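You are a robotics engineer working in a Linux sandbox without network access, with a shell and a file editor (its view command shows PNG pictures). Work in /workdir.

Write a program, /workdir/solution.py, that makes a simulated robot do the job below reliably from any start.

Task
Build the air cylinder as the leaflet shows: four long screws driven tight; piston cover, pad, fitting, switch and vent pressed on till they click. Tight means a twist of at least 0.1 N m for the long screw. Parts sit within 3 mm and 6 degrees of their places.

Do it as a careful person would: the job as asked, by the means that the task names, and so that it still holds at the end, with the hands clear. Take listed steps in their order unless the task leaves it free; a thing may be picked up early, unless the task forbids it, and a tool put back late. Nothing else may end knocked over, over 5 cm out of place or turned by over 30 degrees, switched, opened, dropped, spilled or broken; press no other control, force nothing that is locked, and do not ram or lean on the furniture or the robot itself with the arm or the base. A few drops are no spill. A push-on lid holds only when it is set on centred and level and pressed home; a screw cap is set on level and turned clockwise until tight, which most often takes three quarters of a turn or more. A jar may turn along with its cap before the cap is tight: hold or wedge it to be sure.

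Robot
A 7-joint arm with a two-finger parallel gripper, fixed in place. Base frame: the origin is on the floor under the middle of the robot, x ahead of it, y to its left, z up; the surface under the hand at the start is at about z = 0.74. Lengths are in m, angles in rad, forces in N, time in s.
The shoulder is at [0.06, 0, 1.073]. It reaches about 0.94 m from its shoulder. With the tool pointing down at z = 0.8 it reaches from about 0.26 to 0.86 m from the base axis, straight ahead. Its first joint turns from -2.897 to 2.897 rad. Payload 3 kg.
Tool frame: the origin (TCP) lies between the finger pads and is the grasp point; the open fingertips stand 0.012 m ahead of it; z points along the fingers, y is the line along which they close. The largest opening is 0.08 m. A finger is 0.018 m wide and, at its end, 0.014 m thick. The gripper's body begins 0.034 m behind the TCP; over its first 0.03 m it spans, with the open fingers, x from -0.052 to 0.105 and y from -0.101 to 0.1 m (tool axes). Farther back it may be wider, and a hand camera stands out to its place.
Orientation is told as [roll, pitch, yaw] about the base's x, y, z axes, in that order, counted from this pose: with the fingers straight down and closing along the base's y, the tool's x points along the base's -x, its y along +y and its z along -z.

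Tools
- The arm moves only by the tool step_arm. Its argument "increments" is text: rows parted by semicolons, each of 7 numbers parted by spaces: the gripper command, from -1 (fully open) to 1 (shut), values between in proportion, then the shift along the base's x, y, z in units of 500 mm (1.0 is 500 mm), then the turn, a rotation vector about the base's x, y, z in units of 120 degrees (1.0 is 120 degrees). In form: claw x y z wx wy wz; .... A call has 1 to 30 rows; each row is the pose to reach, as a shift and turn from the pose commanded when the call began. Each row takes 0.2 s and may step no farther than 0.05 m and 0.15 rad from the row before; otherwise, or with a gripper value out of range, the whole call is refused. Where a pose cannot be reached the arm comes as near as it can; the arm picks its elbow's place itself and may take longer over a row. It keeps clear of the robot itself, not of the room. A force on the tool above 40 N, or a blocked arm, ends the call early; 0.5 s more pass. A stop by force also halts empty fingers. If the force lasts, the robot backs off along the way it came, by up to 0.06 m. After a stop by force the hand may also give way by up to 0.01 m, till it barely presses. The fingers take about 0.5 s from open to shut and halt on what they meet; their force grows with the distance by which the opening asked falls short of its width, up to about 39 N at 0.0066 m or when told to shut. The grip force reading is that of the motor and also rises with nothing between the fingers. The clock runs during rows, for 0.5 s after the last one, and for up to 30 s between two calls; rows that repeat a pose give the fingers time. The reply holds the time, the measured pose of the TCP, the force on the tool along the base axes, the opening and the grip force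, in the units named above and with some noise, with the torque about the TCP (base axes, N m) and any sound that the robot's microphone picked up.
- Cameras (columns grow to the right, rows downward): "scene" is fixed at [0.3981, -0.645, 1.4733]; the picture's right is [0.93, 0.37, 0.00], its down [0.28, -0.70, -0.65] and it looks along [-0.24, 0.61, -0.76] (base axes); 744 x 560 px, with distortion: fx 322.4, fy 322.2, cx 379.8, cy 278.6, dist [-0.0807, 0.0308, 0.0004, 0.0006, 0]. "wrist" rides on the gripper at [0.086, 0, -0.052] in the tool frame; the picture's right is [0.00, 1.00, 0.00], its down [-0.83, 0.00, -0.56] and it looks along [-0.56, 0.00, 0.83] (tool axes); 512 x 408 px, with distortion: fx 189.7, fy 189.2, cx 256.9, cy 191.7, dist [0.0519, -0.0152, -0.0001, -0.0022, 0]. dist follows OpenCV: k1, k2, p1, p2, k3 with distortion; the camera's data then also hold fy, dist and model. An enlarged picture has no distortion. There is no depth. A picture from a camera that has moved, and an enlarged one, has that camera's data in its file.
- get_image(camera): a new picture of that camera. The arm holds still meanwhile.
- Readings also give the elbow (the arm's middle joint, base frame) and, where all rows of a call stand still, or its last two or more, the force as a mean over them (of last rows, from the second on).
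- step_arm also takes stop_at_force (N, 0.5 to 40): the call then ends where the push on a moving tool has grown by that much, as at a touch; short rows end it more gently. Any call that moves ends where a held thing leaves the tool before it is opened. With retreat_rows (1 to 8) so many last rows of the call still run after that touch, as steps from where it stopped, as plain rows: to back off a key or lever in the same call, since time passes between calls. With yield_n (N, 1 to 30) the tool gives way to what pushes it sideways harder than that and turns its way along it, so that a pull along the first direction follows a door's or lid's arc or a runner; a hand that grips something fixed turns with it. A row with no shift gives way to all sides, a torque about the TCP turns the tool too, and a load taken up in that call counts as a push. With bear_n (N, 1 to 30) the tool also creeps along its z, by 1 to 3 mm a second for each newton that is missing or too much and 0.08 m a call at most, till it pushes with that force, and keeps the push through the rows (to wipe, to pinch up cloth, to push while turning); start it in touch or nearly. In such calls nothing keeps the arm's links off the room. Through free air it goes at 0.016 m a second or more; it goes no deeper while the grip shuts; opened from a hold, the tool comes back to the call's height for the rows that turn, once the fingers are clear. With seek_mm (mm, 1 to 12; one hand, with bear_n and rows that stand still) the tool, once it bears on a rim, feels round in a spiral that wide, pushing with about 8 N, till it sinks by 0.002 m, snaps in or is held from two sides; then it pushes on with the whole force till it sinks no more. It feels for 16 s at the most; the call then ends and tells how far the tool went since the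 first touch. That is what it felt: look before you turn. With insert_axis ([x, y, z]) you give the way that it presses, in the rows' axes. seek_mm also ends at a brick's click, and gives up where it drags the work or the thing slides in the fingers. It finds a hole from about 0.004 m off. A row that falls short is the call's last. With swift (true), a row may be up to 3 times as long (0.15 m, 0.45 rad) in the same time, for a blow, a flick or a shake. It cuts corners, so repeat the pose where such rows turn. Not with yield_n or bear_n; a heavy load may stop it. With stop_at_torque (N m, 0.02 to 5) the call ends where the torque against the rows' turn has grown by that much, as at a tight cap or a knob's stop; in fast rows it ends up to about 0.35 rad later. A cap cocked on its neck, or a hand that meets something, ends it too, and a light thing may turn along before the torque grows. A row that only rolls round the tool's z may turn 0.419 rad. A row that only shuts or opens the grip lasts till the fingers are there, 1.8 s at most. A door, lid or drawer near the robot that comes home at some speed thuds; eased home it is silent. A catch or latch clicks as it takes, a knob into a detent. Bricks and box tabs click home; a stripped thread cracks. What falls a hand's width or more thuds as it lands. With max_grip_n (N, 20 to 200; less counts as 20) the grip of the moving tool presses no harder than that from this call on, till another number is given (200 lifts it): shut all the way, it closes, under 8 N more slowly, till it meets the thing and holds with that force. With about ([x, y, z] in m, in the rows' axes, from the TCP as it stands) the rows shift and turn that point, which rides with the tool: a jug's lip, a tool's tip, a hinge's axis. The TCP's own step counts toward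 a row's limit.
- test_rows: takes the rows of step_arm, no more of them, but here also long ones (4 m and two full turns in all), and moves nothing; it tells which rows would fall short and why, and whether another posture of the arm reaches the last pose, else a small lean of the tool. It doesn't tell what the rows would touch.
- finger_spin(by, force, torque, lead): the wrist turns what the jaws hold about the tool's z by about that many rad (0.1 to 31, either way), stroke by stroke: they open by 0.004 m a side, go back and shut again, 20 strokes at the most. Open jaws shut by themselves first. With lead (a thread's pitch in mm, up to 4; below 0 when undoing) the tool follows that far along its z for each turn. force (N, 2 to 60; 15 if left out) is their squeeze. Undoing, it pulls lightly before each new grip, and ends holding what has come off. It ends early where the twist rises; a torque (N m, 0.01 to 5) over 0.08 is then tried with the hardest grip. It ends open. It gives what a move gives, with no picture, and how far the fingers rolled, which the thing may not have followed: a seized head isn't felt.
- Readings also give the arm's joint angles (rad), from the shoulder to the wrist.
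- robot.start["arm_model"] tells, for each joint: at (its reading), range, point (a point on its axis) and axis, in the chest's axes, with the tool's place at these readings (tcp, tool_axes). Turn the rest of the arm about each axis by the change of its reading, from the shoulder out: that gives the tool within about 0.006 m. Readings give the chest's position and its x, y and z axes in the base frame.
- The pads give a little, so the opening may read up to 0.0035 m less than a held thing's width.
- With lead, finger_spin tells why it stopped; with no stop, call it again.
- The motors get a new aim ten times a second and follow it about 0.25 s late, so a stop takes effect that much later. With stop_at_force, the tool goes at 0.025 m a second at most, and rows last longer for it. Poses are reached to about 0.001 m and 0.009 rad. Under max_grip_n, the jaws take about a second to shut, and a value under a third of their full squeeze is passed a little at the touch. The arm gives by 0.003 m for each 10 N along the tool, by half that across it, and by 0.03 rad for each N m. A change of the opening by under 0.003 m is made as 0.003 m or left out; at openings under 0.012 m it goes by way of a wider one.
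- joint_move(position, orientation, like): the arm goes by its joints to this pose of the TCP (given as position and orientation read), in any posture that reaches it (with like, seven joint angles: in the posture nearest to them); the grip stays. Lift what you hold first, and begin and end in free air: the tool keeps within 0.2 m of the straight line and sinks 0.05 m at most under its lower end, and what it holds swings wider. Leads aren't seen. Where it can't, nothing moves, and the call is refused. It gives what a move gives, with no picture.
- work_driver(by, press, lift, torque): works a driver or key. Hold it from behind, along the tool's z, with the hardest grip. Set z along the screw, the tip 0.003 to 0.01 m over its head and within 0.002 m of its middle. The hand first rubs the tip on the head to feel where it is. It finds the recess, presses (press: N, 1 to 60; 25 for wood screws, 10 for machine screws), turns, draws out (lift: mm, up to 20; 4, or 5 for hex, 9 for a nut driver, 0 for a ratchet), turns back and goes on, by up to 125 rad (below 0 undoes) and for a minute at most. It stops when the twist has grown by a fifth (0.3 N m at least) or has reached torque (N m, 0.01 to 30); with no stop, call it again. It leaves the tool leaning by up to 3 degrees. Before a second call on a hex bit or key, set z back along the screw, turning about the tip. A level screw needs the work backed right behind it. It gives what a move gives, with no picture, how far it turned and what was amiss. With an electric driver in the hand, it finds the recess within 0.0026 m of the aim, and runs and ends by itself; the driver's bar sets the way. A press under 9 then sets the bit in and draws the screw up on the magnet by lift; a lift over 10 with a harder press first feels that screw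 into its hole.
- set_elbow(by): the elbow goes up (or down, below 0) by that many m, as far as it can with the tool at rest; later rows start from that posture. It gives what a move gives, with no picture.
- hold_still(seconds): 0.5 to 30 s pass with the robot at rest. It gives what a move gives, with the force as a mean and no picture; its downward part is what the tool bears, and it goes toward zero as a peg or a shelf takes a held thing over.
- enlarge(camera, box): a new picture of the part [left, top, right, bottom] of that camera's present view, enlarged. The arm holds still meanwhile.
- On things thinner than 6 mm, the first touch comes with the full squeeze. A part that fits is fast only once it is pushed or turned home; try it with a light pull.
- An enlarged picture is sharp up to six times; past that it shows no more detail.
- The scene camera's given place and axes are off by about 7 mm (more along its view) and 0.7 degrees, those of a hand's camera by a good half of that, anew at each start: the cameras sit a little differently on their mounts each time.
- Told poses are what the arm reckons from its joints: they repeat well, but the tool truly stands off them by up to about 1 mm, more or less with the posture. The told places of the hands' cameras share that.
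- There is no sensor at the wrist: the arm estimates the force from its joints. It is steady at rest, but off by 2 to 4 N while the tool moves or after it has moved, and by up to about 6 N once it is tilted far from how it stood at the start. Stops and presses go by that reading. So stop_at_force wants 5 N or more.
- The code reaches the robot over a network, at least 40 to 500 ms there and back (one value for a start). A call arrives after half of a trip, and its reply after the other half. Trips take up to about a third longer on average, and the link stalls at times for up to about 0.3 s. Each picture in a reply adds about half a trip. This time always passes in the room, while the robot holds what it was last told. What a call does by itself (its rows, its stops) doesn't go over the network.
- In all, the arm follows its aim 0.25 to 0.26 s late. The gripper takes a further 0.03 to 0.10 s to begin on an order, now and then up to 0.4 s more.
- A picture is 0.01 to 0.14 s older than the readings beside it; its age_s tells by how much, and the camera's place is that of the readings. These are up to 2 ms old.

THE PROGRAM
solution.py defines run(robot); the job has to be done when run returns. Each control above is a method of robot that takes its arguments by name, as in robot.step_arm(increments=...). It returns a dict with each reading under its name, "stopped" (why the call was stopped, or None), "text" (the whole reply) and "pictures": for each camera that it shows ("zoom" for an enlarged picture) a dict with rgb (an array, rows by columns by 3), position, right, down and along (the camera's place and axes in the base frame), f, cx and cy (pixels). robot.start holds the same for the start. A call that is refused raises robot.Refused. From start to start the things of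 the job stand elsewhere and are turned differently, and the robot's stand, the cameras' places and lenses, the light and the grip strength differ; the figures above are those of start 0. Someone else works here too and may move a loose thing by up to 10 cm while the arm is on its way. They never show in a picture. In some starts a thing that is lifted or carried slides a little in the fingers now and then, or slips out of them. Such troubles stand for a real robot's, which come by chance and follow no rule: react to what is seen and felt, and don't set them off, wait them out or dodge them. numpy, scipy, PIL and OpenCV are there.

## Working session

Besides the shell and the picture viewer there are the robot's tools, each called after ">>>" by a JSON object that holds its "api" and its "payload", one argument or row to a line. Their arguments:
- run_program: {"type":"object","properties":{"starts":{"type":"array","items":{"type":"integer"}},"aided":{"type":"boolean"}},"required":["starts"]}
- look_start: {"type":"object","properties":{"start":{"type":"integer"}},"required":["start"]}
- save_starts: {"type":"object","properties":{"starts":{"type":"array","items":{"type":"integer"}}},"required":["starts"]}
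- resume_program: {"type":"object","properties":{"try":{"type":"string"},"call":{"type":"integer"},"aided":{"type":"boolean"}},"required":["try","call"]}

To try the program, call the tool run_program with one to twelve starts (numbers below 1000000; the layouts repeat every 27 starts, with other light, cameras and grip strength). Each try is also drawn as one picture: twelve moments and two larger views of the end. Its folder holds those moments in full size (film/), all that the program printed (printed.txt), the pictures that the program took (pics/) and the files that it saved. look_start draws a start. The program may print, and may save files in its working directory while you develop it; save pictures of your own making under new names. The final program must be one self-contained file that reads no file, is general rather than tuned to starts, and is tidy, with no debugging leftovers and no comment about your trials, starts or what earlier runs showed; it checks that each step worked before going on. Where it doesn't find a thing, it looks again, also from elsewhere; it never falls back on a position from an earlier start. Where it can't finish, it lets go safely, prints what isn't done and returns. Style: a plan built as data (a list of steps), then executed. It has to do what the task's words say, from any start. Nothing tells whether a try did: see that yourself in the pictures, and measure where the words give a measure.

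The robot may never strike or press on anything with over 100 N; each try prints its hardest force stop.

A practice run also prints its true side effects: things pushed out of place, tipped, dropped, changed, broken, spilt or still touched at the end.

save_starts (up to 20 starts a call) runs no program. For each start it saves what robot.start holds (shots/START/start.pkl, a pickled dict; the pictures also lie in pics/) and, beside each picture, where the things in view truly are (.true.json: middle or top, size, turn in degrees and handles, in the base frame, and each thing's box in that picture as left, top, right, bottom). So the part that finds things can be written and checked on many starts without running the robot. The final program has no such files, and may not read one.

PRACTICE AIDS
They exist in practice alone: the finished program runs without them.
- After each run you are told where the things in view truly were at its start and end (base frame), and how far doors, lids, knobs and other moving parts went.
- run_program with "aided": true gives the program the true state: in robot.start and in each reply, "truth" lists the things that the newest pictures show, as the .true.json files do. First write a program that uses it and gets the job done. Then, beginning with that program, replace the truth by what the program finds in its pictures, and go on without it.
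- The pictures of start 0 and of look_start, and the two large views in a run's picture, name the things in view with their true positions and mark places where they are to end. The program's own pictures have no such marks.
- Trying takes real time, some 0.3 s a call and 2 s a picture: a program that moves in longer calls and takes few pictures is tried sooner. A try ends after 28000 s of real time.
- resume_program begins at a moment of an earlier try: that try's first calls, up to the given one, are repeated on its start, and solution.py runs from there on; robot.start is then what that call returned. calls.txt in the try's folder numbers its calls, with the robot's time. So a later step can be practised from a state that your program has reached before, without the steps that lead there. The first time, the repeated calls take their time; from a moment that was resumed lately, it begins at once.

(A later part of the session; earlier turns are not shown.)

```bash
cd /workdir && cat dev/src/80_grasp* dev/src/85_untangle*
```

```text
# ---------------------------------------------------------------- planning a grasp

RELEASE_GAP = 3.5 * MM
HEADROOM = 0.12
MOST_SLANT = 43 * DEG
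FALL_COST = 30
# The room kept round the hand, the gap between each open finger and the thing, and the cost of so little room.
CLEARANCES = [(14 * MM, 7 * MM, 0.0), (6 * MM, 6 * MM, 0.6), (3 * MM, 4 * MM, 1.5), (1 * MM, 3 * MM, 3.5)]
ROOMY = CLEARANCES[:-1]
TILTS = np.array([tool_axes(0, tilt * DEG) for tilt in range(-180, 180, 5)])


@dataclass
class Seat:
    """Where a thing is to go."""
    poses: list                 # any of these will do
    most_fall: float            # how far it may slide down to there by itself
    mouth: float = BENCH_Z      # the height of the rim or pin that guides it
    work: tuple = ()            # the things by which the camera aims


@dataclass
class Grasp:
    """A way to put the fingers round a thing."""
    grip: Grip
    tool: np.ndarray
    hold: np.ndarray            # the thing's pose in the tool's frame once the fingers are shut
    cost: float


@dataclass
class Stance:
    """A pose of the tool that the arm can take, and how much there is against it."""
    tool: np.ndarray
    joints: np.ndarray
    cost: float
    opening: float
    fall: float = 0.0           # how far above its seat the held thing has to be let go


@dataclass
class Transfer:
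    """A way to take a thing and to set it down."""
    thing: Thing
    grasp: Grasp
    pick: Stance
    place: Stance

    @property
    def cost(self):
        return self.pick.cost + self.place.cost


def levelled(thing):
    """A thing's pose without a lean that is too slight to be real."""
    if angle_between(thing.pose[:3, 2], UP) > 2.5 * DEG:
        return thing.pose
    return nudged(thing.pose, np.r_[0, 0, 0, np.cross(thing.pose[:3, 2], UP)], thing.centre)


def grasps(thing, yaw):
    """The ways to put the fingers round a thing from above, beginning at a yaw if it stands and is round."""
    rest = levelled(thing)
    first = heading(turn(UP * yaw)[:, 0] @ rest[:3, :3] if thing.upright else rest[2, :3])
    for rank, grip in enumerate(thing.kind.grips):
        point = apply(rest, np.array(grip.point) * MM)
        for spin in np.array(grip.spins or range(0, 360, 15 if thing.upright else 180)) * DEG:
            turned = rest @ pose(rot=turn(UP * (first + spin)))
            facing, held = (rest[:3, :3] @ turn(UP * spin), rest) if grip.spins else (turned[:3, :3], turned)
            for rot in facing @ TILTS:
                if rot[2, 2] < -np.cos(MOST_SLANT) and rot[2, 0] < np.sin(grip.most_tilt * DEG) and abs(rot[2, 1]) < 0.4:
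                    tips = 12 * MM * rot[2, 2] - 9 * MM * abs(rot[2, 0])
                    tool = at_height(pose(point - 3 * MM * rot[:, 2], rot), point[2] - grip.depth * MM - tips)
                    yield Grasp(grip, tool, inverse(tool) @ held, 0.3 * rank + 2 * (1 + rot[2, 2]))


def fingertips_on(point, yaw, tilt, side=0.0):
    """The tool's pose with the lowest edge of the fingertips on a point, which may lie to one side."""
    return pose(point, tool_axes(yaw, tilt)) @ pose([9 * MM * np.sign(tilt), side, -12 * MM])


def is_covered(thing, things):
    """Whether another loose thing lies on a thing."""
    lifted = np.vstack([thing.skin + UP * lift for lift in (8 * MM, 16 * MM)])
    return any(other is not thing and other.kind.grips and other.centre[2] > thing.centre[2] + 2 * MM
               and other.distance(lifted).min() < -2 * MM for other in things)


class Planner:
    """Chooses grasps with which the hand keeps clear of everything, where it takes a thing and where it sets it."""

    def __init__(self, chain, things):
        self.chain, self.things = chain, things
        self.veer = 0.0             # the yaw liked best, counted from the line from the shoulder to the tool

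    def liked_yaw(self, place):
        return heading(place - self.chain.shoulder) + self.veer

    def wryness(self, tool):
        return 0.12 * abs(wrap(heading(tool[:3, 1]) - np.pi / 2 - self.liked_yaw(tool[:3, 3])))

    def stance(self, tool, cost, opening, points, fall=0.0):
        """The stance at a pose from which the tool can also go straight up; None if there is none."""
        for joints in self.chain.postures(tool):
            room = arm_room(self.chain, joints, points)
            higher = self.chain.solve(shifted(tool, UP * HEADROOM), joints)
            if room > 12 * MM and higher is not None and np.abs(higher - joints).max() < 1.2:
                strain = max(self.chain.strain(joints), self.chain.strain(higher))
                return Stance(tool, joints, cost + 1.5 * strain + max(0.0, 2 - room / 0.02), opening, fall)
        return None

    def best_stance(self, tools, opening, points, most_fall):
        """The best stance among some poses for a hand that may stop short of them by most_fall."""
        options = []
        for tool in tools:
            near, falls = around(points, tool[:3, 3], 0.2), []
            for margin, _, cost in reversed(CLEARANCES):
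                fall = lift_needed(tool, opening, near, margin)
                if fall > most_fall:
                    break
                falls.append((cost + FALL_COST * fall + self.wryness(tool), fall, shifted(tool, UP * fall)))
            options += sorted(falls, key=itemgetter(0))[:1]
        best = None
        for cost, fall, tool in sorted(options, key=itemgetter(0)):
            if best and best.cost < cost + 0.25:
                break
            stance = self.stance(tool, cost, opening, points, fall)
            best = stance if stance and (not best or stance.cost < best.cost) else best
        return best

    def place(self, grip, hold, seat, points):
        """The best stance for setting a held thing in a seat, or None."""
        tools = [tool for tool in np.array(seat.poses) @ inverse(hold) if tool[2, 2] < 0.1]
        return self.best_stance(tools, grip.width * MM + 2 * RELEASE_GAP, points, max(0.0, seat.most_fall - 1.5 * MM))

    def pushing(self, thing, opening):
        """The best stance with the fingertips on a thing's top."""
        top = flat(thing.centre) + UP * thing.skin[:, 2].max()
        for tilts in [0], [-30, 30], [-62, -70, 78]:
            tools = [fingertips_on(top, yaw * DEG, tilt * DEG) for yaw, tilt in product(range(0, 360, 15), tilts)]
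            stance = self.best_stance(tools, opening, obstacles(self.things, thing), 0.0)
            if stance:
                return stance
        raise Trouble(f"the fingers cannot get at the top of the {thing.kind.name}")

    def picks(self, thing, points, clearances):
        """The grasps that keep clear of the points, the best first, each with the opening for it."""
        near, own = around(points, thing.centre, 0.2 + thing.kind.shape.radius), tops(thing.skin)

        def fitted(grasp, margin, gap, cost):
            opening = min(grasp.grip.width * MM + 2 * gap, WIDE_OPEN)
            lift = lift_needed(grasp.tool, opening, near, margin)
            if lift < (grasp.grip.depth - 2) * MM:
                lift = max(lift, lift_needed(grasp.tool, opening, own, 0.3 * MM))
            if lift < (grasp.grip.depth - 2) * MM:
                tool = shifted(grasp.tool, UP * lift)
                return replace(grasp, tool=tool, hold=inverse(tool) @ grasp.tool @ grasp.hold,
                               cost=grasp.cost + cost + lift / 0.01), opening
            return None

        queue = [(grasp.cost + self.wryness(grasp.tool), number, grasp, None)
                 for number, grasp in enumerate(grasps(thing, self.liked_yaw(thing.centre)))]
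        heapify(queue)
        while queue:
            cost, number, grasp, opening = heappop(queue)
            if opening:
                yield grasp, opening
            elif self.chain.may_reach(grasp.tool) and fitted(grasp, *clearances[-1]):
                grasp, opening = next(filter(None, (fitted(replace(grasp, cost=cost), *room) for room in clearances)))
                heappush(queue, (grasp.cost, number, grasp, opening))

    def can_take(self, thing, points, clearances):
        return any(self.stance(grasp.tool, 0.0, opening, points)
                   for grasp, opening in self.picks(thing, points, clearances))

    def transfer(self, thing, seat, scene, clearances=ROOMY):
        """The best way to bring a thing to a seat among the things of a scene, or None."""
        points, places, best = obstacles(scene, thing), {}, None
        for grasp, opening in [] if is_covered(thing, scene) else self.picks(thing, points, clearances):
            grip, hold = grasp.grip, grasp.hold
            if best and grasp.cost + FALL_COST * best.place.fall + 0.25 > best.cost:
                break
            key = (grip, *np.round(hold[:3, 3] / (2 * MM)), *np.round(hold[:3, :3].ravel() * 30))
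            if key not in places:
                places[key] = hold, self.place(grip, hold, seat, points)
            like, place = places[key]
            if place and (not best or grasp.cost + place.cost + 0.25 < best.cost):
                pick = self.stance(grasp.tool, grasp.cost, opening, points)
                if pick and (not best or pick.cost + place.cost < best.cost):
                    best = Transfer(thing, grasp, pick, replace(place, tool=place.tool @ like @ inverse(hold)))
        return best

    def best_transfer(self, things, seat, scene, clearances=ROOMY):
        """The best way to bring any one of some things to a seat, or None."""
        transfers = [self.transfer(thing, seat, scene, clearances) for thing in things]
        return min(filter(None, transfers), key=attrgetter("cost"), default=None)


# ---------------------------------------------------------------- making room

@dataclass
class Drag:
    """A way to slide a thing along the bench under the fingertips."""
    thing: Thing
    pick: Stance
    path: list                  # the tool's poses on the way, in its frame at the start


class Untangler:
    """Plans the moves after which a part that is hemmed in, or at the edge of the arm's reach, can be taken."""

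    def __init__(self, planner):
        self.planner, self.chain, self.things = planner, planner.chain, planner.things

    def inside(self, spots):
        """How far spots lie within the outline of all that stands on the bench."""
        outline = cv2.convexHull(obstacles(self.things)[:, :2].astype(np.float32))
        return np.array([cv2.pointPolygonTest(outline, tuple(spot[:2]), True) for spot in spots])

    def rooms(self, spots, points):
        """How much room the hand has at spots, less what they lie beyond easy reach."""
        shadows = np.minimum(1.5 * (points[:, 2] - BENCH_Z), 0.1)
        return np.array([(np.linalg.norm(points[:, :2] - spot[:2], axis=1) - shadows).min()
                         - max(0.0, length(flat(spot - self.chain.shoulder)) - 0.75) for spot in spots])

    def free_spots(self, scene):
        """Places on the bench that are in easy reach and clear of everything; the roomiest first."""
        spots = np.array([flat(self.chain.shoulder) + reach * turn(UP * yaw)[:, 0] + UP * BENCH_Z
                          for reach in np.arange(0.44, 0.73, 0.02) for yaw in np.arange(-np.pi, np.pi, 0.035)])
        spots = spots[self.inside(spots) > 0.04]
        rooms = self.rooms(spots, obstacles(dict.fromkeys(self.things + scene))[::3])
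        for _ in range(6):
            spot = spots[rooms.argmax()]
            rooms[np.linalg.norm(spots - spot, axis=1) < 0.06] = -1
            yield spot

    def way_aside(self, thing, scene, seat, clearances):
        """A transfer to a free spot; with a seat, to one from which it can later go there. None if there is none."""
        kind, others, planner = thing.kind, obstacles(self.things, thing), self.planner
        if not planner.can_take(thing, others, clearances):
            return None
        rest = min(kind.rests, key=lambda rest: abs(rest[2, 2] - thing.pose[2, 2]))
        rest = shifted(rest, -flat(apply(rest, kind.shape.centre)))
        scene = [other for other in scene if other is not thing]
        for spot in self.free_spots(scene):
            laid = [Thing(kind, pose(spot) @ spin @ rest) for spin in spins_of(8)]
            near = around(others, spot, 0.2) * [1, 1, 0] + UP * laid[0].centre[2]
            laid = [there for there in laid if there.distance(near).min(initial=1) > 0.015]
            if seat:
                distinct = laid if kind.folds or not thing.upright else laid[:1]
                later = [planner.transfer(there, seat, scene) for there in distinct]
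                least = min((way.cost for way in later if way), default=0)
                laid = [there for there, way in zip(laid, cycle(later)) if way and way.cost < least + 1]
            poses = [there.pose @ spin for there in laid for spin in spins_of(kind.folds or 2)]
            transfer = poses and planner.transfer(thing, Seat(poses, 5 * MM), self.things, clearances)
            if transfer:
                return transfer
        return None

    def footholds(self, thing, points):
        """The stances with both fingertips, or one of the open fingers, on a thing's top; the best first."""
        own, near, stances = tops(thing.skin), around(points, thing.centre, 0.25), []
        contacts = [(0.55 * thing.kind.grips[0].width * MM, 0.0)]
        contacts += [(WIDE_OPEN, side * (WIDE_OPEN / 2 + 7 * MM)) for side in (-1, 1) if thing.upright]
        yaws = np.arange(0, 360, 10) * DEG if thing.upright else thing.yaw + np.array([0, np.pi])
        options = []
        for (opening, side), yaw, tilt in product(contacts, yaws, np.arange(-55, 56, 5) * DEG):
            tool = fingertips_on(thing.centre, yaw, tilt, side)
            if self.chain.may_reach(tool):
                tool = shifted(tool, UP * lift_needed(tool, opening, own, 0.0))
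                costs = (cost for margin, _, cost in CLEARANCES if not lift_needed(tool, opening, near, margin))
                if not lift_needed(tool, opening, near, CLEARANCES[-1][0]):
                    options.append((next(costs) + bool(side) + 2 * abs(tilt) + self.planner.wryness(tool), tool, opening))
        for cost, tool, opening in sorted(options, key=itemgetter(0)):
            stances += filter(None, [self.planner.stance(tool, cost, opening, points)])
            if len(stances) == 40:
                break
        return sorted(stances, key=attrgetter("cost"))

    def slides(self, thing):
        """The paths along which a thing can slide without meeting anything, each as a list of moves."""
        near = [other for other in self.things if other is not thing and other.distance(thing.centre) < 0.2]
        skin = thing.skin[::3]

        def gaps(move):
            return np.array([other.distance(apply(move, skin)).min() for other in near])

        least = np.minimum(gaps(pose()), 6 * MM) - MM
        twists = np.array([0, 45, -45, 90, -90] if thing.kind.folds else [0]) * DEG
        for way, reach, twist in product(spins_of(18), (0.02, 0.04, 0.07, 0.1), twists):
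            shares = np.linspace(0, 1, 2 + int(max(reach / 0.006, abs(twist) / 0.12)))[1:]
            path = [nudged(pose(), share * np.r_[reach * way[:3, 0], 0, 0, twist], thing.centre) for share in shares]
            if all((gaps(move) > least).all() for move in path[::-1]):
                yield path

    def follows(self, stance, path, points):
        """Whether the hand keeps clear, and the arm keeps its posture, on a path from a stance."""
        near = around(points, stance.tool[:3, 3], 0.3)
        if any(lift_needed(move @ stance.tool, stance.opening, near, 1.5 * MM) for move in path[::-1]):
            return False
        joints = self.chain.solve(path[-1] @ stance.tool, stance.joints)
        return joints is not None and arm_room(self.chain, joints, points) > 12 * MM

    def drag(self, thing):
        """A drag to where a low thing can be taken or, failing that, has more room. None if there is none."""
        points = obstacles(self.things, thing)
        low = thing.kind in LOOSE and thing.skin[:, 2].max() < BENCH_Z + 0.045
        stances = self.footholds(thing, points) if low else []
        paths = list(self.slides(thing)) if stances else []
        ends = [thing.centre] + [apply(path[-1], thing.centre) for path in paths]
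        rooms, inside = np.minimum(self.rooms(ends, points), 0.05), self.inside(ends)
        gains = rooms[1:] - rooms[0] - [len(path) * MM for path in paths]
        fallback = None
        for k in np.argsort(-gains):
            path, onward = paths[k], inside[k + 1] > min(0.02, inside[0] + 5 * MM)
            stance = onward and next((stance for stance in stances if self.follows(stance, path, points)), None)
            if stance:
                drag = Drag(thing, stance, [inverse(stance.tool) @ move @ stance.tool for move in path])
                if self.planner.can_take(Thing(thing.kind, path[-1] @ thing.pose), points, ROOMY[:-1]):
                    return drag
                fallback = fallback or (drag if gains[k] > 0 else None)
        return fallback

    def way_out(self, thing, scene, seat=None):
        """The safest move that frees a thing: a roomy transfer, else a drag, else a tight transfer. Or None."""
        if is_covered(thing, self.things):
            return None
        if self.planner.can_take(thing, obstacles(self.things, thing), ROOMY):
            return self.way_aside(thing, scene, seat, ROOMY)
        return self.drag(thing) or self.way_aside(thing, scene, seat, CLEARANCES)

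    def remedy(self, thing, seat, scene, loose):
        """A move of a thing, or of a loose neighbour, after which the thing can go to a seat. Or None."""
        def is_free_without(*others):
            return self.planner.transfer(thing, seat, [other for other in scene if other not in others])

        gaps = {other: other.distance(thing.skin).min() for other in loose
                if other in scene and other is not thing and other.kind in LOOSE}
        near, blockers = sorted((other for other in gaps if gaps[other] < 0.12), key=gaps.get), []
        if near and is_free_without(*near):
            blockers = [other for other in near if is_free_without(other)] or near[:1]
        ways = [self.way_out(thing, scene, seat)] + [self.way_out(other, scene) for other in blockers]
        return min(filter(None, ways), key=lambda way: way.pick.cost + 2 * isinstance(way, Drag), default=None)
```

```bash
cd /workdir && cat dev/src/90_skills* dev/src/95_plan* dev/run.py
```

```text
# ---------------------------------------------------------------- handling the parts

# How far a held thing may be from its planned hold, along and about the tool's axes: as gripped, turned, slid.
HOLD_SPREADS = [[1.2 * MM, 0.6 * MM, 1.2 * MM, 0.01, 0.02, 0.01],
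                [1.5 * MM, 0.6 * MM, 1.5 * MM, 0.01, 0.07, 0.01],
                [6 * MM, 0.6 * MM, 6 * MM, 0.02, 0.2, 0.02]]
# Where to feel for a hole on one try after another, along the tool's x and y.
DITHER = MM * np.array([[0, 0, 0], [0, 0, 0], [1.5, 0, 0], [-1.5, 0, 0], [0, 1.5, 0], [0, -1.5, 0]])


class Hand:
    """Takes things, carries them and sets them down, by what the camera shows and the arm feels."""

    def __init__(self, surveyor, planner):
        self.surveyor, self.planner = surveyor, planner
        self.pilot, self.camera = surveyor.pilot, surveyor.camera
        self.arm, self.things = self.pilot.arm, surveyor.things
        self.taken = None           # the transfer by which the load was taken

    def look(self, points, margin):
        view = self.camera.look(points, margin)
        self.arm.tool = view.tool
        return view

    def lower(self, goal, speed=0.025, force=8):
        """Goes to a pose unless it meets something. Returns by how much it stays above it."""
        self.arm.move(goal, speed=speed, stop_at_force=force)
        return self.arm.tool[2, 3] - goal[2, 3]

    def sink(self, goal):
        """Lowers the load; a rim that it meets may steer it aside. Returns by how much it stays above the goal."""
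        short, before = self.lower(goal), 1.0
        while 1.5 * MM < short < before - 0.7 * MM:
            short, before = self.lower(shifted(self.arm.tool, -UP * short), 0.015, 12), short
        return short

    def withdraw(self, least=0.06):
        """Rises till the fingers are above what stands near them."""
        tool = self.arm.tool
        top = around(obstacles(self.things), tool[:3, 3], 0.03)[:, 2].max(initial=0)
        goals = [shifted(tool, UP * 0.02), shifted(tool, UP * max(least, top + 0.035 - tool[2, 3]))]
        if not self.arm.move(*goals, speed=[0.05, 0.15]):
            self.arm.move(goals[-1], speed=0.05)

    def holds(self):
        return bool(self.pilot.load) and self.arm.opening > 0.3 * self.taken.grasp.grip.width * MM

    def require_load(self):
        if not self.holds():
            kind, self.pilot.load = self.pilot.load.kind, None
            raise Lost(kind)

    def updated(self, way, planned):
        """The pose planned for taking or dragging a thing, now that it has been seen anew. It has to be clear still."""
        thing, pick = way.thing, way.pick
        change = np.r_[thing.centre - planned.centre, UP * wrap(thing.yaw - planned.yaw)]
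        tool = nudged(pick.tool, change, planned.centre)
        if (thing not in self.things or length(change[:3]) > 10 * MM or abs(change[5]) > 10 * DEG
                or abs(thing.pose[2, 2] - planned.pose[2, 2]) > 0.1
                or lift_needed(tool, pick.opening, obstacles(self.things, thing), 0.0) > 3 * MM):
            raise Trouble(f"things about the {thing.kind.name} are not where they were")
        return tool

    def approach(self, way):
        """Comes to just above a thing, with a look at its surroundings and a close one at itself.
        Returns the pose to go down to."""
        thing, pick, pilot, surveyor = way.thing, way.pick, self.pilot, self.surveyor
        planned = copy(thing)
        tall = [other.skin for other in surveyor.loose()
                if other.kind in LOOSE and other.centre[2] > BENCH_Z + 15 * MM and other.distance(thing.centre) < 0.2]
        self.arm.aim_fingers(pick.opening)
        pilot.travel(pilot.raised(shifted(pick.tool, UP * HEADROOM), Pilot.CRUISE), pick.joints)
        above = self.look(np.vstack([thing.skin, *tall]), 0.08)
        surveyor.review(above)
        pilot.travel(shifted(self.updated(way, planned), UP * 0.04), pick.joints)
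        surveyor.confirm([thing], [above, self.look(thing.skin, 10 * MM)],
                         np.maximum(resting_spread(thing.kind, 1.5 * MM), MM))
        tool = self.updated(way, planned)
        clear = np.clip(thing.skin[:, 2].max() + 18 * MM - tool[2, 3], 10 * MM, 0.04)
        pilot.travel(shifted(tool, UP * clear), pick.joints)
        return tool

    def take(self, transfer):
        thing, arm, pilot = transfer.thing, self.arm, self.pilot
        short = self.lower(self.approach(transfer))
        if short < 2.5 * MM:
            arm.fingers(0.0)
        NOTE("grip", thing.kind.name, short=short / MM, opening=arm.opening / MM, width=transfer.grasp.grip.width)
        if not -5 * MM < arm.opening - transfer.grasp.grip.width * MM < 3 * MM:
            arm.fingers(transfer.pick.opening)
            self.withdraw()
            self.things.remove(thing)
            raise Lost(thing.kind)
        self.things.remove(thing)
        self.taken, pilot.load = transfer, Thing(thing.kind, transfer.grasp.hold)
        lifted = shifted(arm.tool, UP * 0.03)
        arrived = arm.move(lifted, pilot.raised(lifted, Pilot.CRUISE), speed=[0.06, 0.2])
        self.require_load()
        pilot.require(arrived)

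    def drag(self, drag):
        """Slides a thing along the bench, and looks where it has come to lie."""
        thing, arm = drag.thing, self.arm
        tool = self.approach(drag)
        push = float(np.clip(8 + arm.force[2], 4, 14))
        self.lower(shifted(tool, -UP * 5 * MM), force=6)
        start = arm.tool
        arm.move(start, start, *[start @ step for step in drag.path], speed=0.035, bear_n=push, insert_axis=[0, 0, -1])
        thing.pose = at_height(arm.tool, start[2, 3]) @ inverse(start) @ thing.pose
        NOTE("dragged", thing.kind.name, height=(start[2, 3] - tool[2, 3]) / MM, push=push, force=arm.force, went=(arm.tool[:3, 3] - start[:3, 3]) / MM)
        self.withdraw()
        self.surveyor.confirm([thing], [self.look(thing.skin, 0.06)], resting_spread(thing.kind, 6 * MM))

    def let_go(self, opening, where):
        """Opens the fingers and rises. Returns the thing, which is taken to be at a pose."""
        thing = Thing(self.pilot.load.kind, where)
        self.arm.fingers(opening)
        self.pilot.load = None
        self.things.append(thing)
        self.withdraw()
        return thing

    def lay_down(self, stance):
        """Sets the load down by feel, and looks where it has come to lie."""
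        tool = shifted(stance.tool, -UP * stance.fall)
        self.pilot.travel(shifted(tool, UP * (self.taken.thing.pose[2, 3] - BENCH_Z + 0.02 + self.rack_depth())), stance.joints)
        self.sink(tool)
        self.require_load()
        thing = self.let_go(stance.opening, tool @ self.taken.grasp.hold)
        self.surveyor.confirm([thing], [self.look(thing.skin, 0.03)], resting_spread(thing.kind, 4 * MM))

    def rack_depth(self):
        """How far the load reached down into the furniture that it was taken from."""
        thing = self.taken.thing
        racks = [other.skin[:, 2].max() for other in self.things
                 if other.kind in FURNITURE and other.distance(thing.skin).min() < -3 * MM]
        return max(racks, default=BENCH_Z) - BENCH_Z

    def work_shift(self, view, work, screen):
        """How far a view shows the work from where it is known to be, which is the arm's own error there."""
        return fit_edges([Sighting(view, thing.kind.shape, lambda x, t=thing.pose: shifted(t, x),
                                   in_line([screen] + [other for other in work if other is not thing], thing, view))
                          for thing in work], [MM, MM, MM])[0] if work else np.zeros(3)

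    def aim(self, goal, work):
        """Measures the load in the fingers and the work under it, in one picture. Returns the pose
        of the tool that brings the load to its goal."""
        self.require_load()
        load, grasp = self.pilot.load, self.taken.grasp
        view = self.look(np.vstack([self.pilot.load_skin(self.arm.tool), Thing(load.kind, goal).skin]), 15 * MM)
        fits = [measure(Thing(load.kind, view.tool @ grasp.hold), [view], spread, work, view.tool @ pose(UP * 3 * MM))
                for spread in HOLD_SPREADS]
        rank = int(np.argmax([support - 0.04 * rank for rank, (_, support) in enumerate(fits)]))
        held, support = fits[rank]
        shift = self.work_shift(view, work, held)
        NOTE("aim", rank=rank, support=[fit[1] for fit in fits], moved=(apply(inverse(view.tool), held.centre) - apply(grasp.hold, load.kind.shape.centre)) / MM, turned=angle_between((view.tool @ grasp.hold)[:3, 2], held.pose[:3, 2]) / DEG, shift=shift / MM, view=view, things=[held] + [Thing(t.kind, shifted(t.pose, shift)) for t in work])
        if support < 0.18:
            raise Trouble(f"the {load.kind.name} is not to be made out in the fingers")
        load.pose = inverse(view.tool) @ held.pose
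        if rank:
            grasp.hold = load.pose
        rot = goal[:3, :3] if load.kind.folds else turn_between(held.pose[:3, 2], goal[:3, 2]) @ held.pose[:3, :3]
        return pose(goal[:3, 3] + shift, rot) @ inverse(load.pose)

    def bring(self, seat, place=None):
        """Carries the load to just above the mouth of a seat. Returns the stance for letting go, as aimed."""
        for _ in range(3):
            grasp, kind = self.taken.grasp, self.pilot.load.kind
            place = place or self.planner.place(grasp.grip, grasp.hold, seat, obstacles(self.things))
            if not place:
                raise Trouble(f"the {kind.name} cannot be set down as it is held")
            seated = shifted(place.tool, -UP * place.fall)
            goal = Thing(kind, seated @ grasp.hold)
            bottom, girth = goal.skin[:, 2].min(), np.linalg.norm((goal.skin - goal.pose[:3, 3])[:, :2], axis=1).max()
            top = around(obstacles(seat.work), goal.pose[:3, 3], girth + 2 * MM)[:, 2].max(initial=seat.mouth)
            high, low = top + 25 * MM - bottom, max(seat.mouth + 8 * MM - bottom, place.fall)
            self.pilot.travel(shifted(seated, UP * high), place.joints)
            tool = self.aim(goal.pose, seat.work)
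            if length(tool[:3, 3] - seated[:3, 3]) < 8 * MM and angle_between(tool[:3, 2], seated[:3, 2]) < 5 * DEG:
                self.pilot.require(self.arm.move(shifted(tool, UP * (high - 12 * MM)), shifted(tool, UP * low), speed=0.05))
                return replace(place, tool=shifted(self.aim(goal.pose, seat.work), UP * place.fall))
            place = None
        raise Trouble(f"the {kind.name} does not stay put in the fingers")

    def line_up(self, tool):
        """Moves level till the tool is straight above a pose."""
        apart = inverse(tool) @ at_height(self.arm.tool, tool[2, 3])
        if length(apart[:3, 3]) > 0.3 * MM or length(rotvec_of(apart[:3, :3])) > 0.3 * DEG:
            self.arm.move(at_height(tool, max(self.arm.tool[2, 3] - 3 * MM, tool[2, 3])), speed=0.02)

    def set_down(self, seat, place=None):
        """Sets the load in a seat, far enough for it to be guided the rest of the way. Returns the thing."""
        for offset in DITHER:
            aimed = self.bring(seat, place)
            tool = shifted(aimed.tool, flat(aimed.tool[:3, :3] @ offset))
            self.line_up(tool)
            start = self.arm.tool
            short = self.sink(tool)
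            NOTE("lowered", short=short / MM, fall=aimed.fall / MM, force=self.arm.force)
            self.require_load()
            if short + aimed.fall < seat.most_fall or short < 1.5 * MM:
                return self.let_go(aimed.opening, seat.poses[0])
            self.arm.move(at_height(self.arm.tool, start[2, 3]), speed=0.05)
            place = None
        raise Trouble(f"the {self.pilot.load.kind.name} does not go in")

    def locate(self, thing, work, reach):
        """Looks for a thing at its pose and up to a height above it. Returns it as seen, or None."""
        view = self.look(np.vstack([thing.skin, thing.skin + UP * reach]), 20 * MM)
        shift, best, most = self.work_shift(view, work, thing), None, 0.15
        for lift in np.arange(0, reach + MM, 4 * MM):
            score, seen = verified(Thing(thing.kind, shifted(thing.pose, shift + UP * lift)), [view],
                                   [0.7 * MM, 0.7 * MM, 1.5 * MM, 0.03, 0.03, 0.03], work)
            score *= 1.25 if lift == 0 else 1
            if score > most:
                best, most = Thing(thing.kind, shifted(seen.pose, -shift)), score
        NOTE("locate", thing.kind.name, score=most, off=((best or thing).centre - thing.centre) / MM, lean=angle_between((best or thing).pose[:3, 2], UP) / DEG, yaw=wrap((best or thing).yaw - thing.yaw) / DEG, shift=shift / MM, view=view, things=[Thing(thing.kind, shifted((best or thing).pose, shift))])
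        return best

    def touch(self, thing, opening, above):
        """Lowers the fingertips on a thing that may stand some way above its pose, and pushes it lightly.
        Returns how far above its pose they find it."""
        stance = self.planner.pushing(thing, opening)
        self.arm.aim_fingers(opening)
        self.pilot.travel(shifted(stance.tool, UP * (above + 8 * MM)), stance.joints)
        height = self.lower(shifted(stance.tool, -UP * 9 * MM), force=12) - 9 * MM
        NOTE("touch", thing.kind.name, height=height / MM, force=self.arm.force)
        return height

    def press(self, force):
        """Pushes down, a little harder each time, till there is a click. Returns whether there was one."""
        for _ in range(10):
            if "snap" in self.arm.sounds or self.arm.force[2] > force:
                break
            if not self.arm.move(shifted(self.arm.tool, -UP * 3 * MM), speed=0.015):
                break
            NOTE("pressing", z=(self.arm.tool[2, 3] - BENCH_Z) / MM, force=self.arm.force)
        return "snap" in self.arm.sounds

    def drive(self):
        """Feels for the recess under the driver's tip and bears on it, which runs the driver till
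        its clutch clicks. Returns whether it did."""
        self.arm.sounds = ""
        self.arm.bear_down(16, seek_mm=4)
        for _ in range(4):
            if "click" not in self.arm.sounds:
                self.arm.bear_down(18)
        return "click" in self.arm.sounds


# ---------------------------------------------------------------- the steps

class Survey:
    def __str__(self):
        return "find the fixture, the parts and the driver"

    def run(self, job):
        job.surveyor.survey()


class ClearWays:
    def __str__(self):
        return "move aside the parts that would be hard to get at"

    def run(self, job):
        """Goes through the plan in thought, and makes room where a part could not be taken in its turn."""
        used, added = [], []
        for step in PLAN:
            if isinstance(step, Put):
                seat = step.seat(job)
                transfer = job.clear_way(step.kind, seat, used, added)
                used += [transfer.thing] if transfer else job.parts(step.kind, used)[:1]
                added.append(Thing(step.kind, seat.poses[0]))


@dataclass
class Put:
    """Sets a part in its seat. Lengths are in mm, in the fixture's frame."""
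    kind: Kind
    height: float               # of the seat
    mouth: float                # the height of the rim or pin that guides the part
    most_fall: float            # how far it may slide down by itself
    astride: float = 0          # the opening at which the fingertips bear on its top
    at: tuple = (0, 0)

    def __str__(self):
        return f"put the {self.kind.name} in its place"

    def seat(self, job):
        seated = job.frame() @ pose(np.r_[self.at, self.height] * MM)
        return Seat([seated @ likeness for likeness in self.kind.likenesses()], self.most_fall * MM,
                    job.frame()[2, 3] + self.mouth * MM, tuple(job.surveyor.built))

    def run(self, job):
        seat = self.seat(job)
        job.surveyor.at_hand(self.kind)
        transfer = (job.clear_way(self.kind, seat)
                    or job.planner.best_transfer(job.parts(self.kind), seat, job.things, CLEARANCES))
        if not transfer:
            raise Trouble(f"the hand cannot get at the {self.kind.name}")
        NOTE("plan", self.kind.name, cost=(transfer.pick.cost, transfer.place.cost), fall=transfer.place.fall / MM, tilt=[np.arctan2(T[2, 0], -T[2, 2]) / DEG for T in (transfer.pick.tool, transfer.place.tool)])
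        job.arm.sounds = ""
        job.hand.take(transfer)
        thing = job.hand.set_down(seat, transfer.place)
        self.check(job, thing, seat)
        job.surveyor.built.append(thing)

    def check(self, job, thing, seat):
        """Makes sure that the part has gone all the way down; one that hangs is pushed on."""
        hand = job.hand
        seen = hand.locate(thing, seat.work, 12 * MM)
        if seen and length(seen.centre - thing.centre) < 3 * MM and angle_between(seen.pose[:3, 2], UP) < 4 * DEG:
            thing.pose = nudged(thing.pose, np.r_[np.zeros(5), wrap(seen.yaw - thing.yaw)])
            return
        reach = seat.mouth + 15 * MM - thing.pose[2, 3]
        height = hand.touch(thing, self.astride * MM, reach)
        hand.withdraw()
        if abs(height) > 3 * MM:
            seen = height > 0 and hand.locate(thing, seat.work, reach)
            if not seen:
                job.things.remove(thing)
                raise Lost(thing.kind)
            thing.pose = seen.pose
            raise Trouble(f"the {thing.kind.name} is stuck above its seat")


@dataclass
class Press:
    """Presses the part that was put last."""
    kind: Kind
    astride: float = 0

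    def __str__(self):
        return f"press the {self.kind.name} on till it clicks"

    def run(self, job):
        job.hand.touch(job.surveyor.built[-1], self.astride * MM, 3 * MM)
        clicked = job.hand.press(35)
        job.hand.withdraw()
        if not clicked:
            raise Trouble(f"the {self.kind.name} did not click")


@dataclass
class Drive:
    """Drives a long screw, with the electric driver."""
    at: tuple

    def __str__(self):
        return "drive a long screw tight"

    def run(self, job):
        standing, driven = (job.frame() @ pose(np.r_[self.at, height] * MM) for height in (SCREW_SET, SCREW_DRIVEN))
        screw = min((thing for thing in job.surveyor.built if thing.kind is SCREW),
                    key=lambda thing: length(thing.pose[:3, 3] - standing[:3, 3]))
        head = screw.skin[:, 2].max()
        over = at_height(standing, head + (4 - BIT_TIP) * MM)
        seat = Seat([over @ spin for spin in spins_of(12)], 0.0, head, tuple(job.surveyor.built))
        job.hold(DRIVER, seat)
        tool = job.hand.bring(seat).tool
        job.hand.line_up(tool)
        job.hand.lower(tool)
        tight = job.hand.drive()
        tip = apply(job.arm.tool @ job.pilot.load.pose, UP * BIT_TIP * MM)
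        NOTE("driven", tight=tight, tip=apply(inverse(driven), tip) / MM)
        job.arm.move(shifted(job.arm.tool, UP * 0.035), speed=0.06)
        job.hand.require_load()
        if not tight or tip[2] > Thing(SCREW, driven).skin[:, 2].max() - MM:
            raise Trouble("the screw is not driven home")
        screw.pose = driven


class ReturnDriver:
    def __str__(self):
        return "put the electric driver back in its rack"

    def run(self, job):
        rack = next(thing for thing in job.things if thing.kind is DRIVER_RACK)
        seat = Seat([job.driver_home], 0.03, rack.skin[:, 2].max())
        job.hold(DRIVER, seat)
        driver = job.hand.set_down(seat)
        if not job.hand.locate(driver, [rack], 4 * MM):
            job.things.remove(driver)
            raise Lost(DRIVER)


BLOCK_TOP, BOSS_TOP, PISTON_TOP, BARREL_TOP, CAP_TOP, ROD_SHOULDER, ROD_TIP = 34, 44, 74, 137.4, 155.6, 178, 191.3
SCREW_SET, SCREW_DRIVEN = 32.5, 26.5

PLAN = [
    Survey(),
    ClearWays(),
    Put(GASKET, 34, BOSS_TOP, most_fall=8, astride=42),
    Put(FITTING, 24.3, BLOCK_TOP, most_fall=8, at=PORT),
    Press(FITTING),
    Put(SWITCH, 20.7, BLOCK_TOP, most_fall=10, at=POCKET),
    Press(SWITCH),
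    Put(ROD, 35.8, BOSS_TOP, most_fall=4),
    Put(SEAL, 49, ROD_SHOULDER, most_fall=125, astride=25),
    Put(MAGNET, 57, ROD_SHOULDER, most_fall=117, astride=25),
    Put(SEAL, 65, ROD_SHOULDER, most_fall=109, astride=25),
    Put(COVER, 74, ROD_SHOULDER, most_fall=100, astride=21),
    Press(COVER, astride=21),
    Put(SPRING, 82, ROD_SHOULDER, most_fall=90, astride=21),
    Put(BUMPER, 122.5, ROD_SHOULDER, most_fall=52, astride=21),
    Put(BARREL, 37.4, PISTON_TOP, most_fall=28, astride=34),
    Put(CAP, 137.6, BARREL_TOP, most_fall=4, astride=34),
    *[Put(SCREW, SCREW_SET, CAP_TOP, most_fall=25, at=at) for at in BOLTS],
    *[Drive(at) for at in BOLTS],
    ReturnDriver(),
    Put(BUSH, 139.6, ROD_SHOULDER, most_fall=13, astride=21),
    Put(WIPER, 160.8, ROD_SHOULDER, most_fall=14, astride=21),
    Put(PAD, 178.3, ROD_TIP, most_fall=9),
    Press(PAD),
    Put(VENT, 144.6, CAP_TOP, most_fall=8, at=VENT_HOLE),
    Press(VENT),
]


# ---------------------------------------------------------------- the job

class Job:
    VEERS = np.array([0, 0, 50, -50, 100, -100]) * DEG      # each new try at a step comes from another side

    def __init__(self, robot):
        self.arm, self.things = Arm(robot), []
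        self.pilot = Pilot(self.arm, self.things)
        self.surveyor = Surveyor(self.pilot, Camera(self.arm))
        self.planner = Planner(self.arm.chain, self.things)
        self.untangler = Untangler(self.planner)
        self.hand = Hand(self.surveyor, self.planner)
        self.driver_home = None

    def frame(self):
        """The fixture's frame; once the front cap is on, turned as that is."""
        built = self.surveyor.built
        host = next((thing for thing in built if thing.kind is CAP), built[0])
        return pose(built[0].pose[:3, 3], host.pose[:3, :3])

    def parts(self, kind, used=()):
        return [thing for thing in self.surveyor.loose() if thing.kind is kind and thing not in used]

    def clear_way(self, kind, seat, used=(), added=()):
        """Moves things aside till a part of a kind can be brought to a seat with room to spare, in a scene
        that lacks the used things and has the added ones. Returns the transfer for that, or None."""
        for moves_left in (4, 3, 2, 1, 0):
            scene, parts = [thing for thing in self.things if thing not in used] + list(added), self.parts(kind, used)
            transfer = self.planner.best_transfer(parts, seat, scene)
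            remedies = (self.untangler.remedy(part, seat, scene, self.surveyor.loose()) for part in parts)
            remedy = moves_left and not transfer and next(filter(None, remedies), None)
            if not remedy:
                NOTE("rehearsed", kind.name, cost=(transfer.pick.cost, transfer.place.cost) if transfer else "NONE")
                break
            NOTE(type(remedy).__name__, remedy.thing.kind.name, "for", kind.name, cost=remedy.pick.cost, opening=remedy.pick.opening / MM, tilt=np.arctan2(remedy.pick.tool[2, 0], -remedy.pick.tool[2, 2]) / DEG)
            if isinstance(remedy, Drag):
                self.hand.drag(remedy)
            else:
                self.hand.take(remedy)
                self.hand.lay_down(remedy.place)
        return transfer

    def hold(self, kind, seat):
        """Takes a tool for use at a seat, unless it is in the hand."""
        if not self.pilot.load:
            transfer = self.planner.best_transfer(self.surveyor.at_hand(kind), seat, self.things, CLEARANCES)
            if not transfer:
                raise Trouble(f"the hand cannot get at the {kind.name}")
            self.hand.take(transfer)
            if self.driver_home is None:
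                self.driver_home = levelled(transfer.thing)

    def recover(self, trouble, keep=None):
        """Puts the load back, unless it is of the kind to keep, and searches for a part that has gone astray."""
        try:
            if self.pilot.load:
                self.arm.fingers(0.0)
                self.hand.require_load()
                if self.pilot.load.kind is not keep:
                    self.hand.lay_down(self.hand.taken.pick)
        except Lost as lost:
            trouble = lost
        if isinstance(trouble, Lost):
            self.arm.aim_fingers(WIDE_OPEN)
            self.surveyor.search_near([trouble.kind], self.arm.tool[:3, 3])

    def do(self, step):
        for veer in self.VEERS:
            self.planner.veer = veer
            try:
                return step.run(self)
            except Trouble as trouble:
                print(f"While trying to {step}: {trouble}.")
                NOTE("TROUBLE", trouble)
                self.recover(trouble, keep=DRIVER)
        raise Trouble(f"could not {step}")

    def finish(self):
        """Leaves the hand empty and well above the bench."""
        try:
            self.recover(None)
        except Trouble:
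            self.hand.lower(at_height(self.arm.tool, BENCH_Z))
            self.arm.fingers(WIDE_OPEN)
            self.pilot.load = None
        self.arm.move(self.pilot.raised(self.arm.tool, 0.28), speed=0.1)


def run(robot):
    job, steps = Job(robot), list(PLAN)
    try:
        while steps:
            job.do(steps[0])
            steps.pop(0)
    except (Trouble, robot.Refused) as trouble:
        print(f"Stopped: {trouble}. Not done: {'; '.join(map(str, steps))}.")
    job.finish()
    if not steps:
        print("The air cylinder is built.")
```

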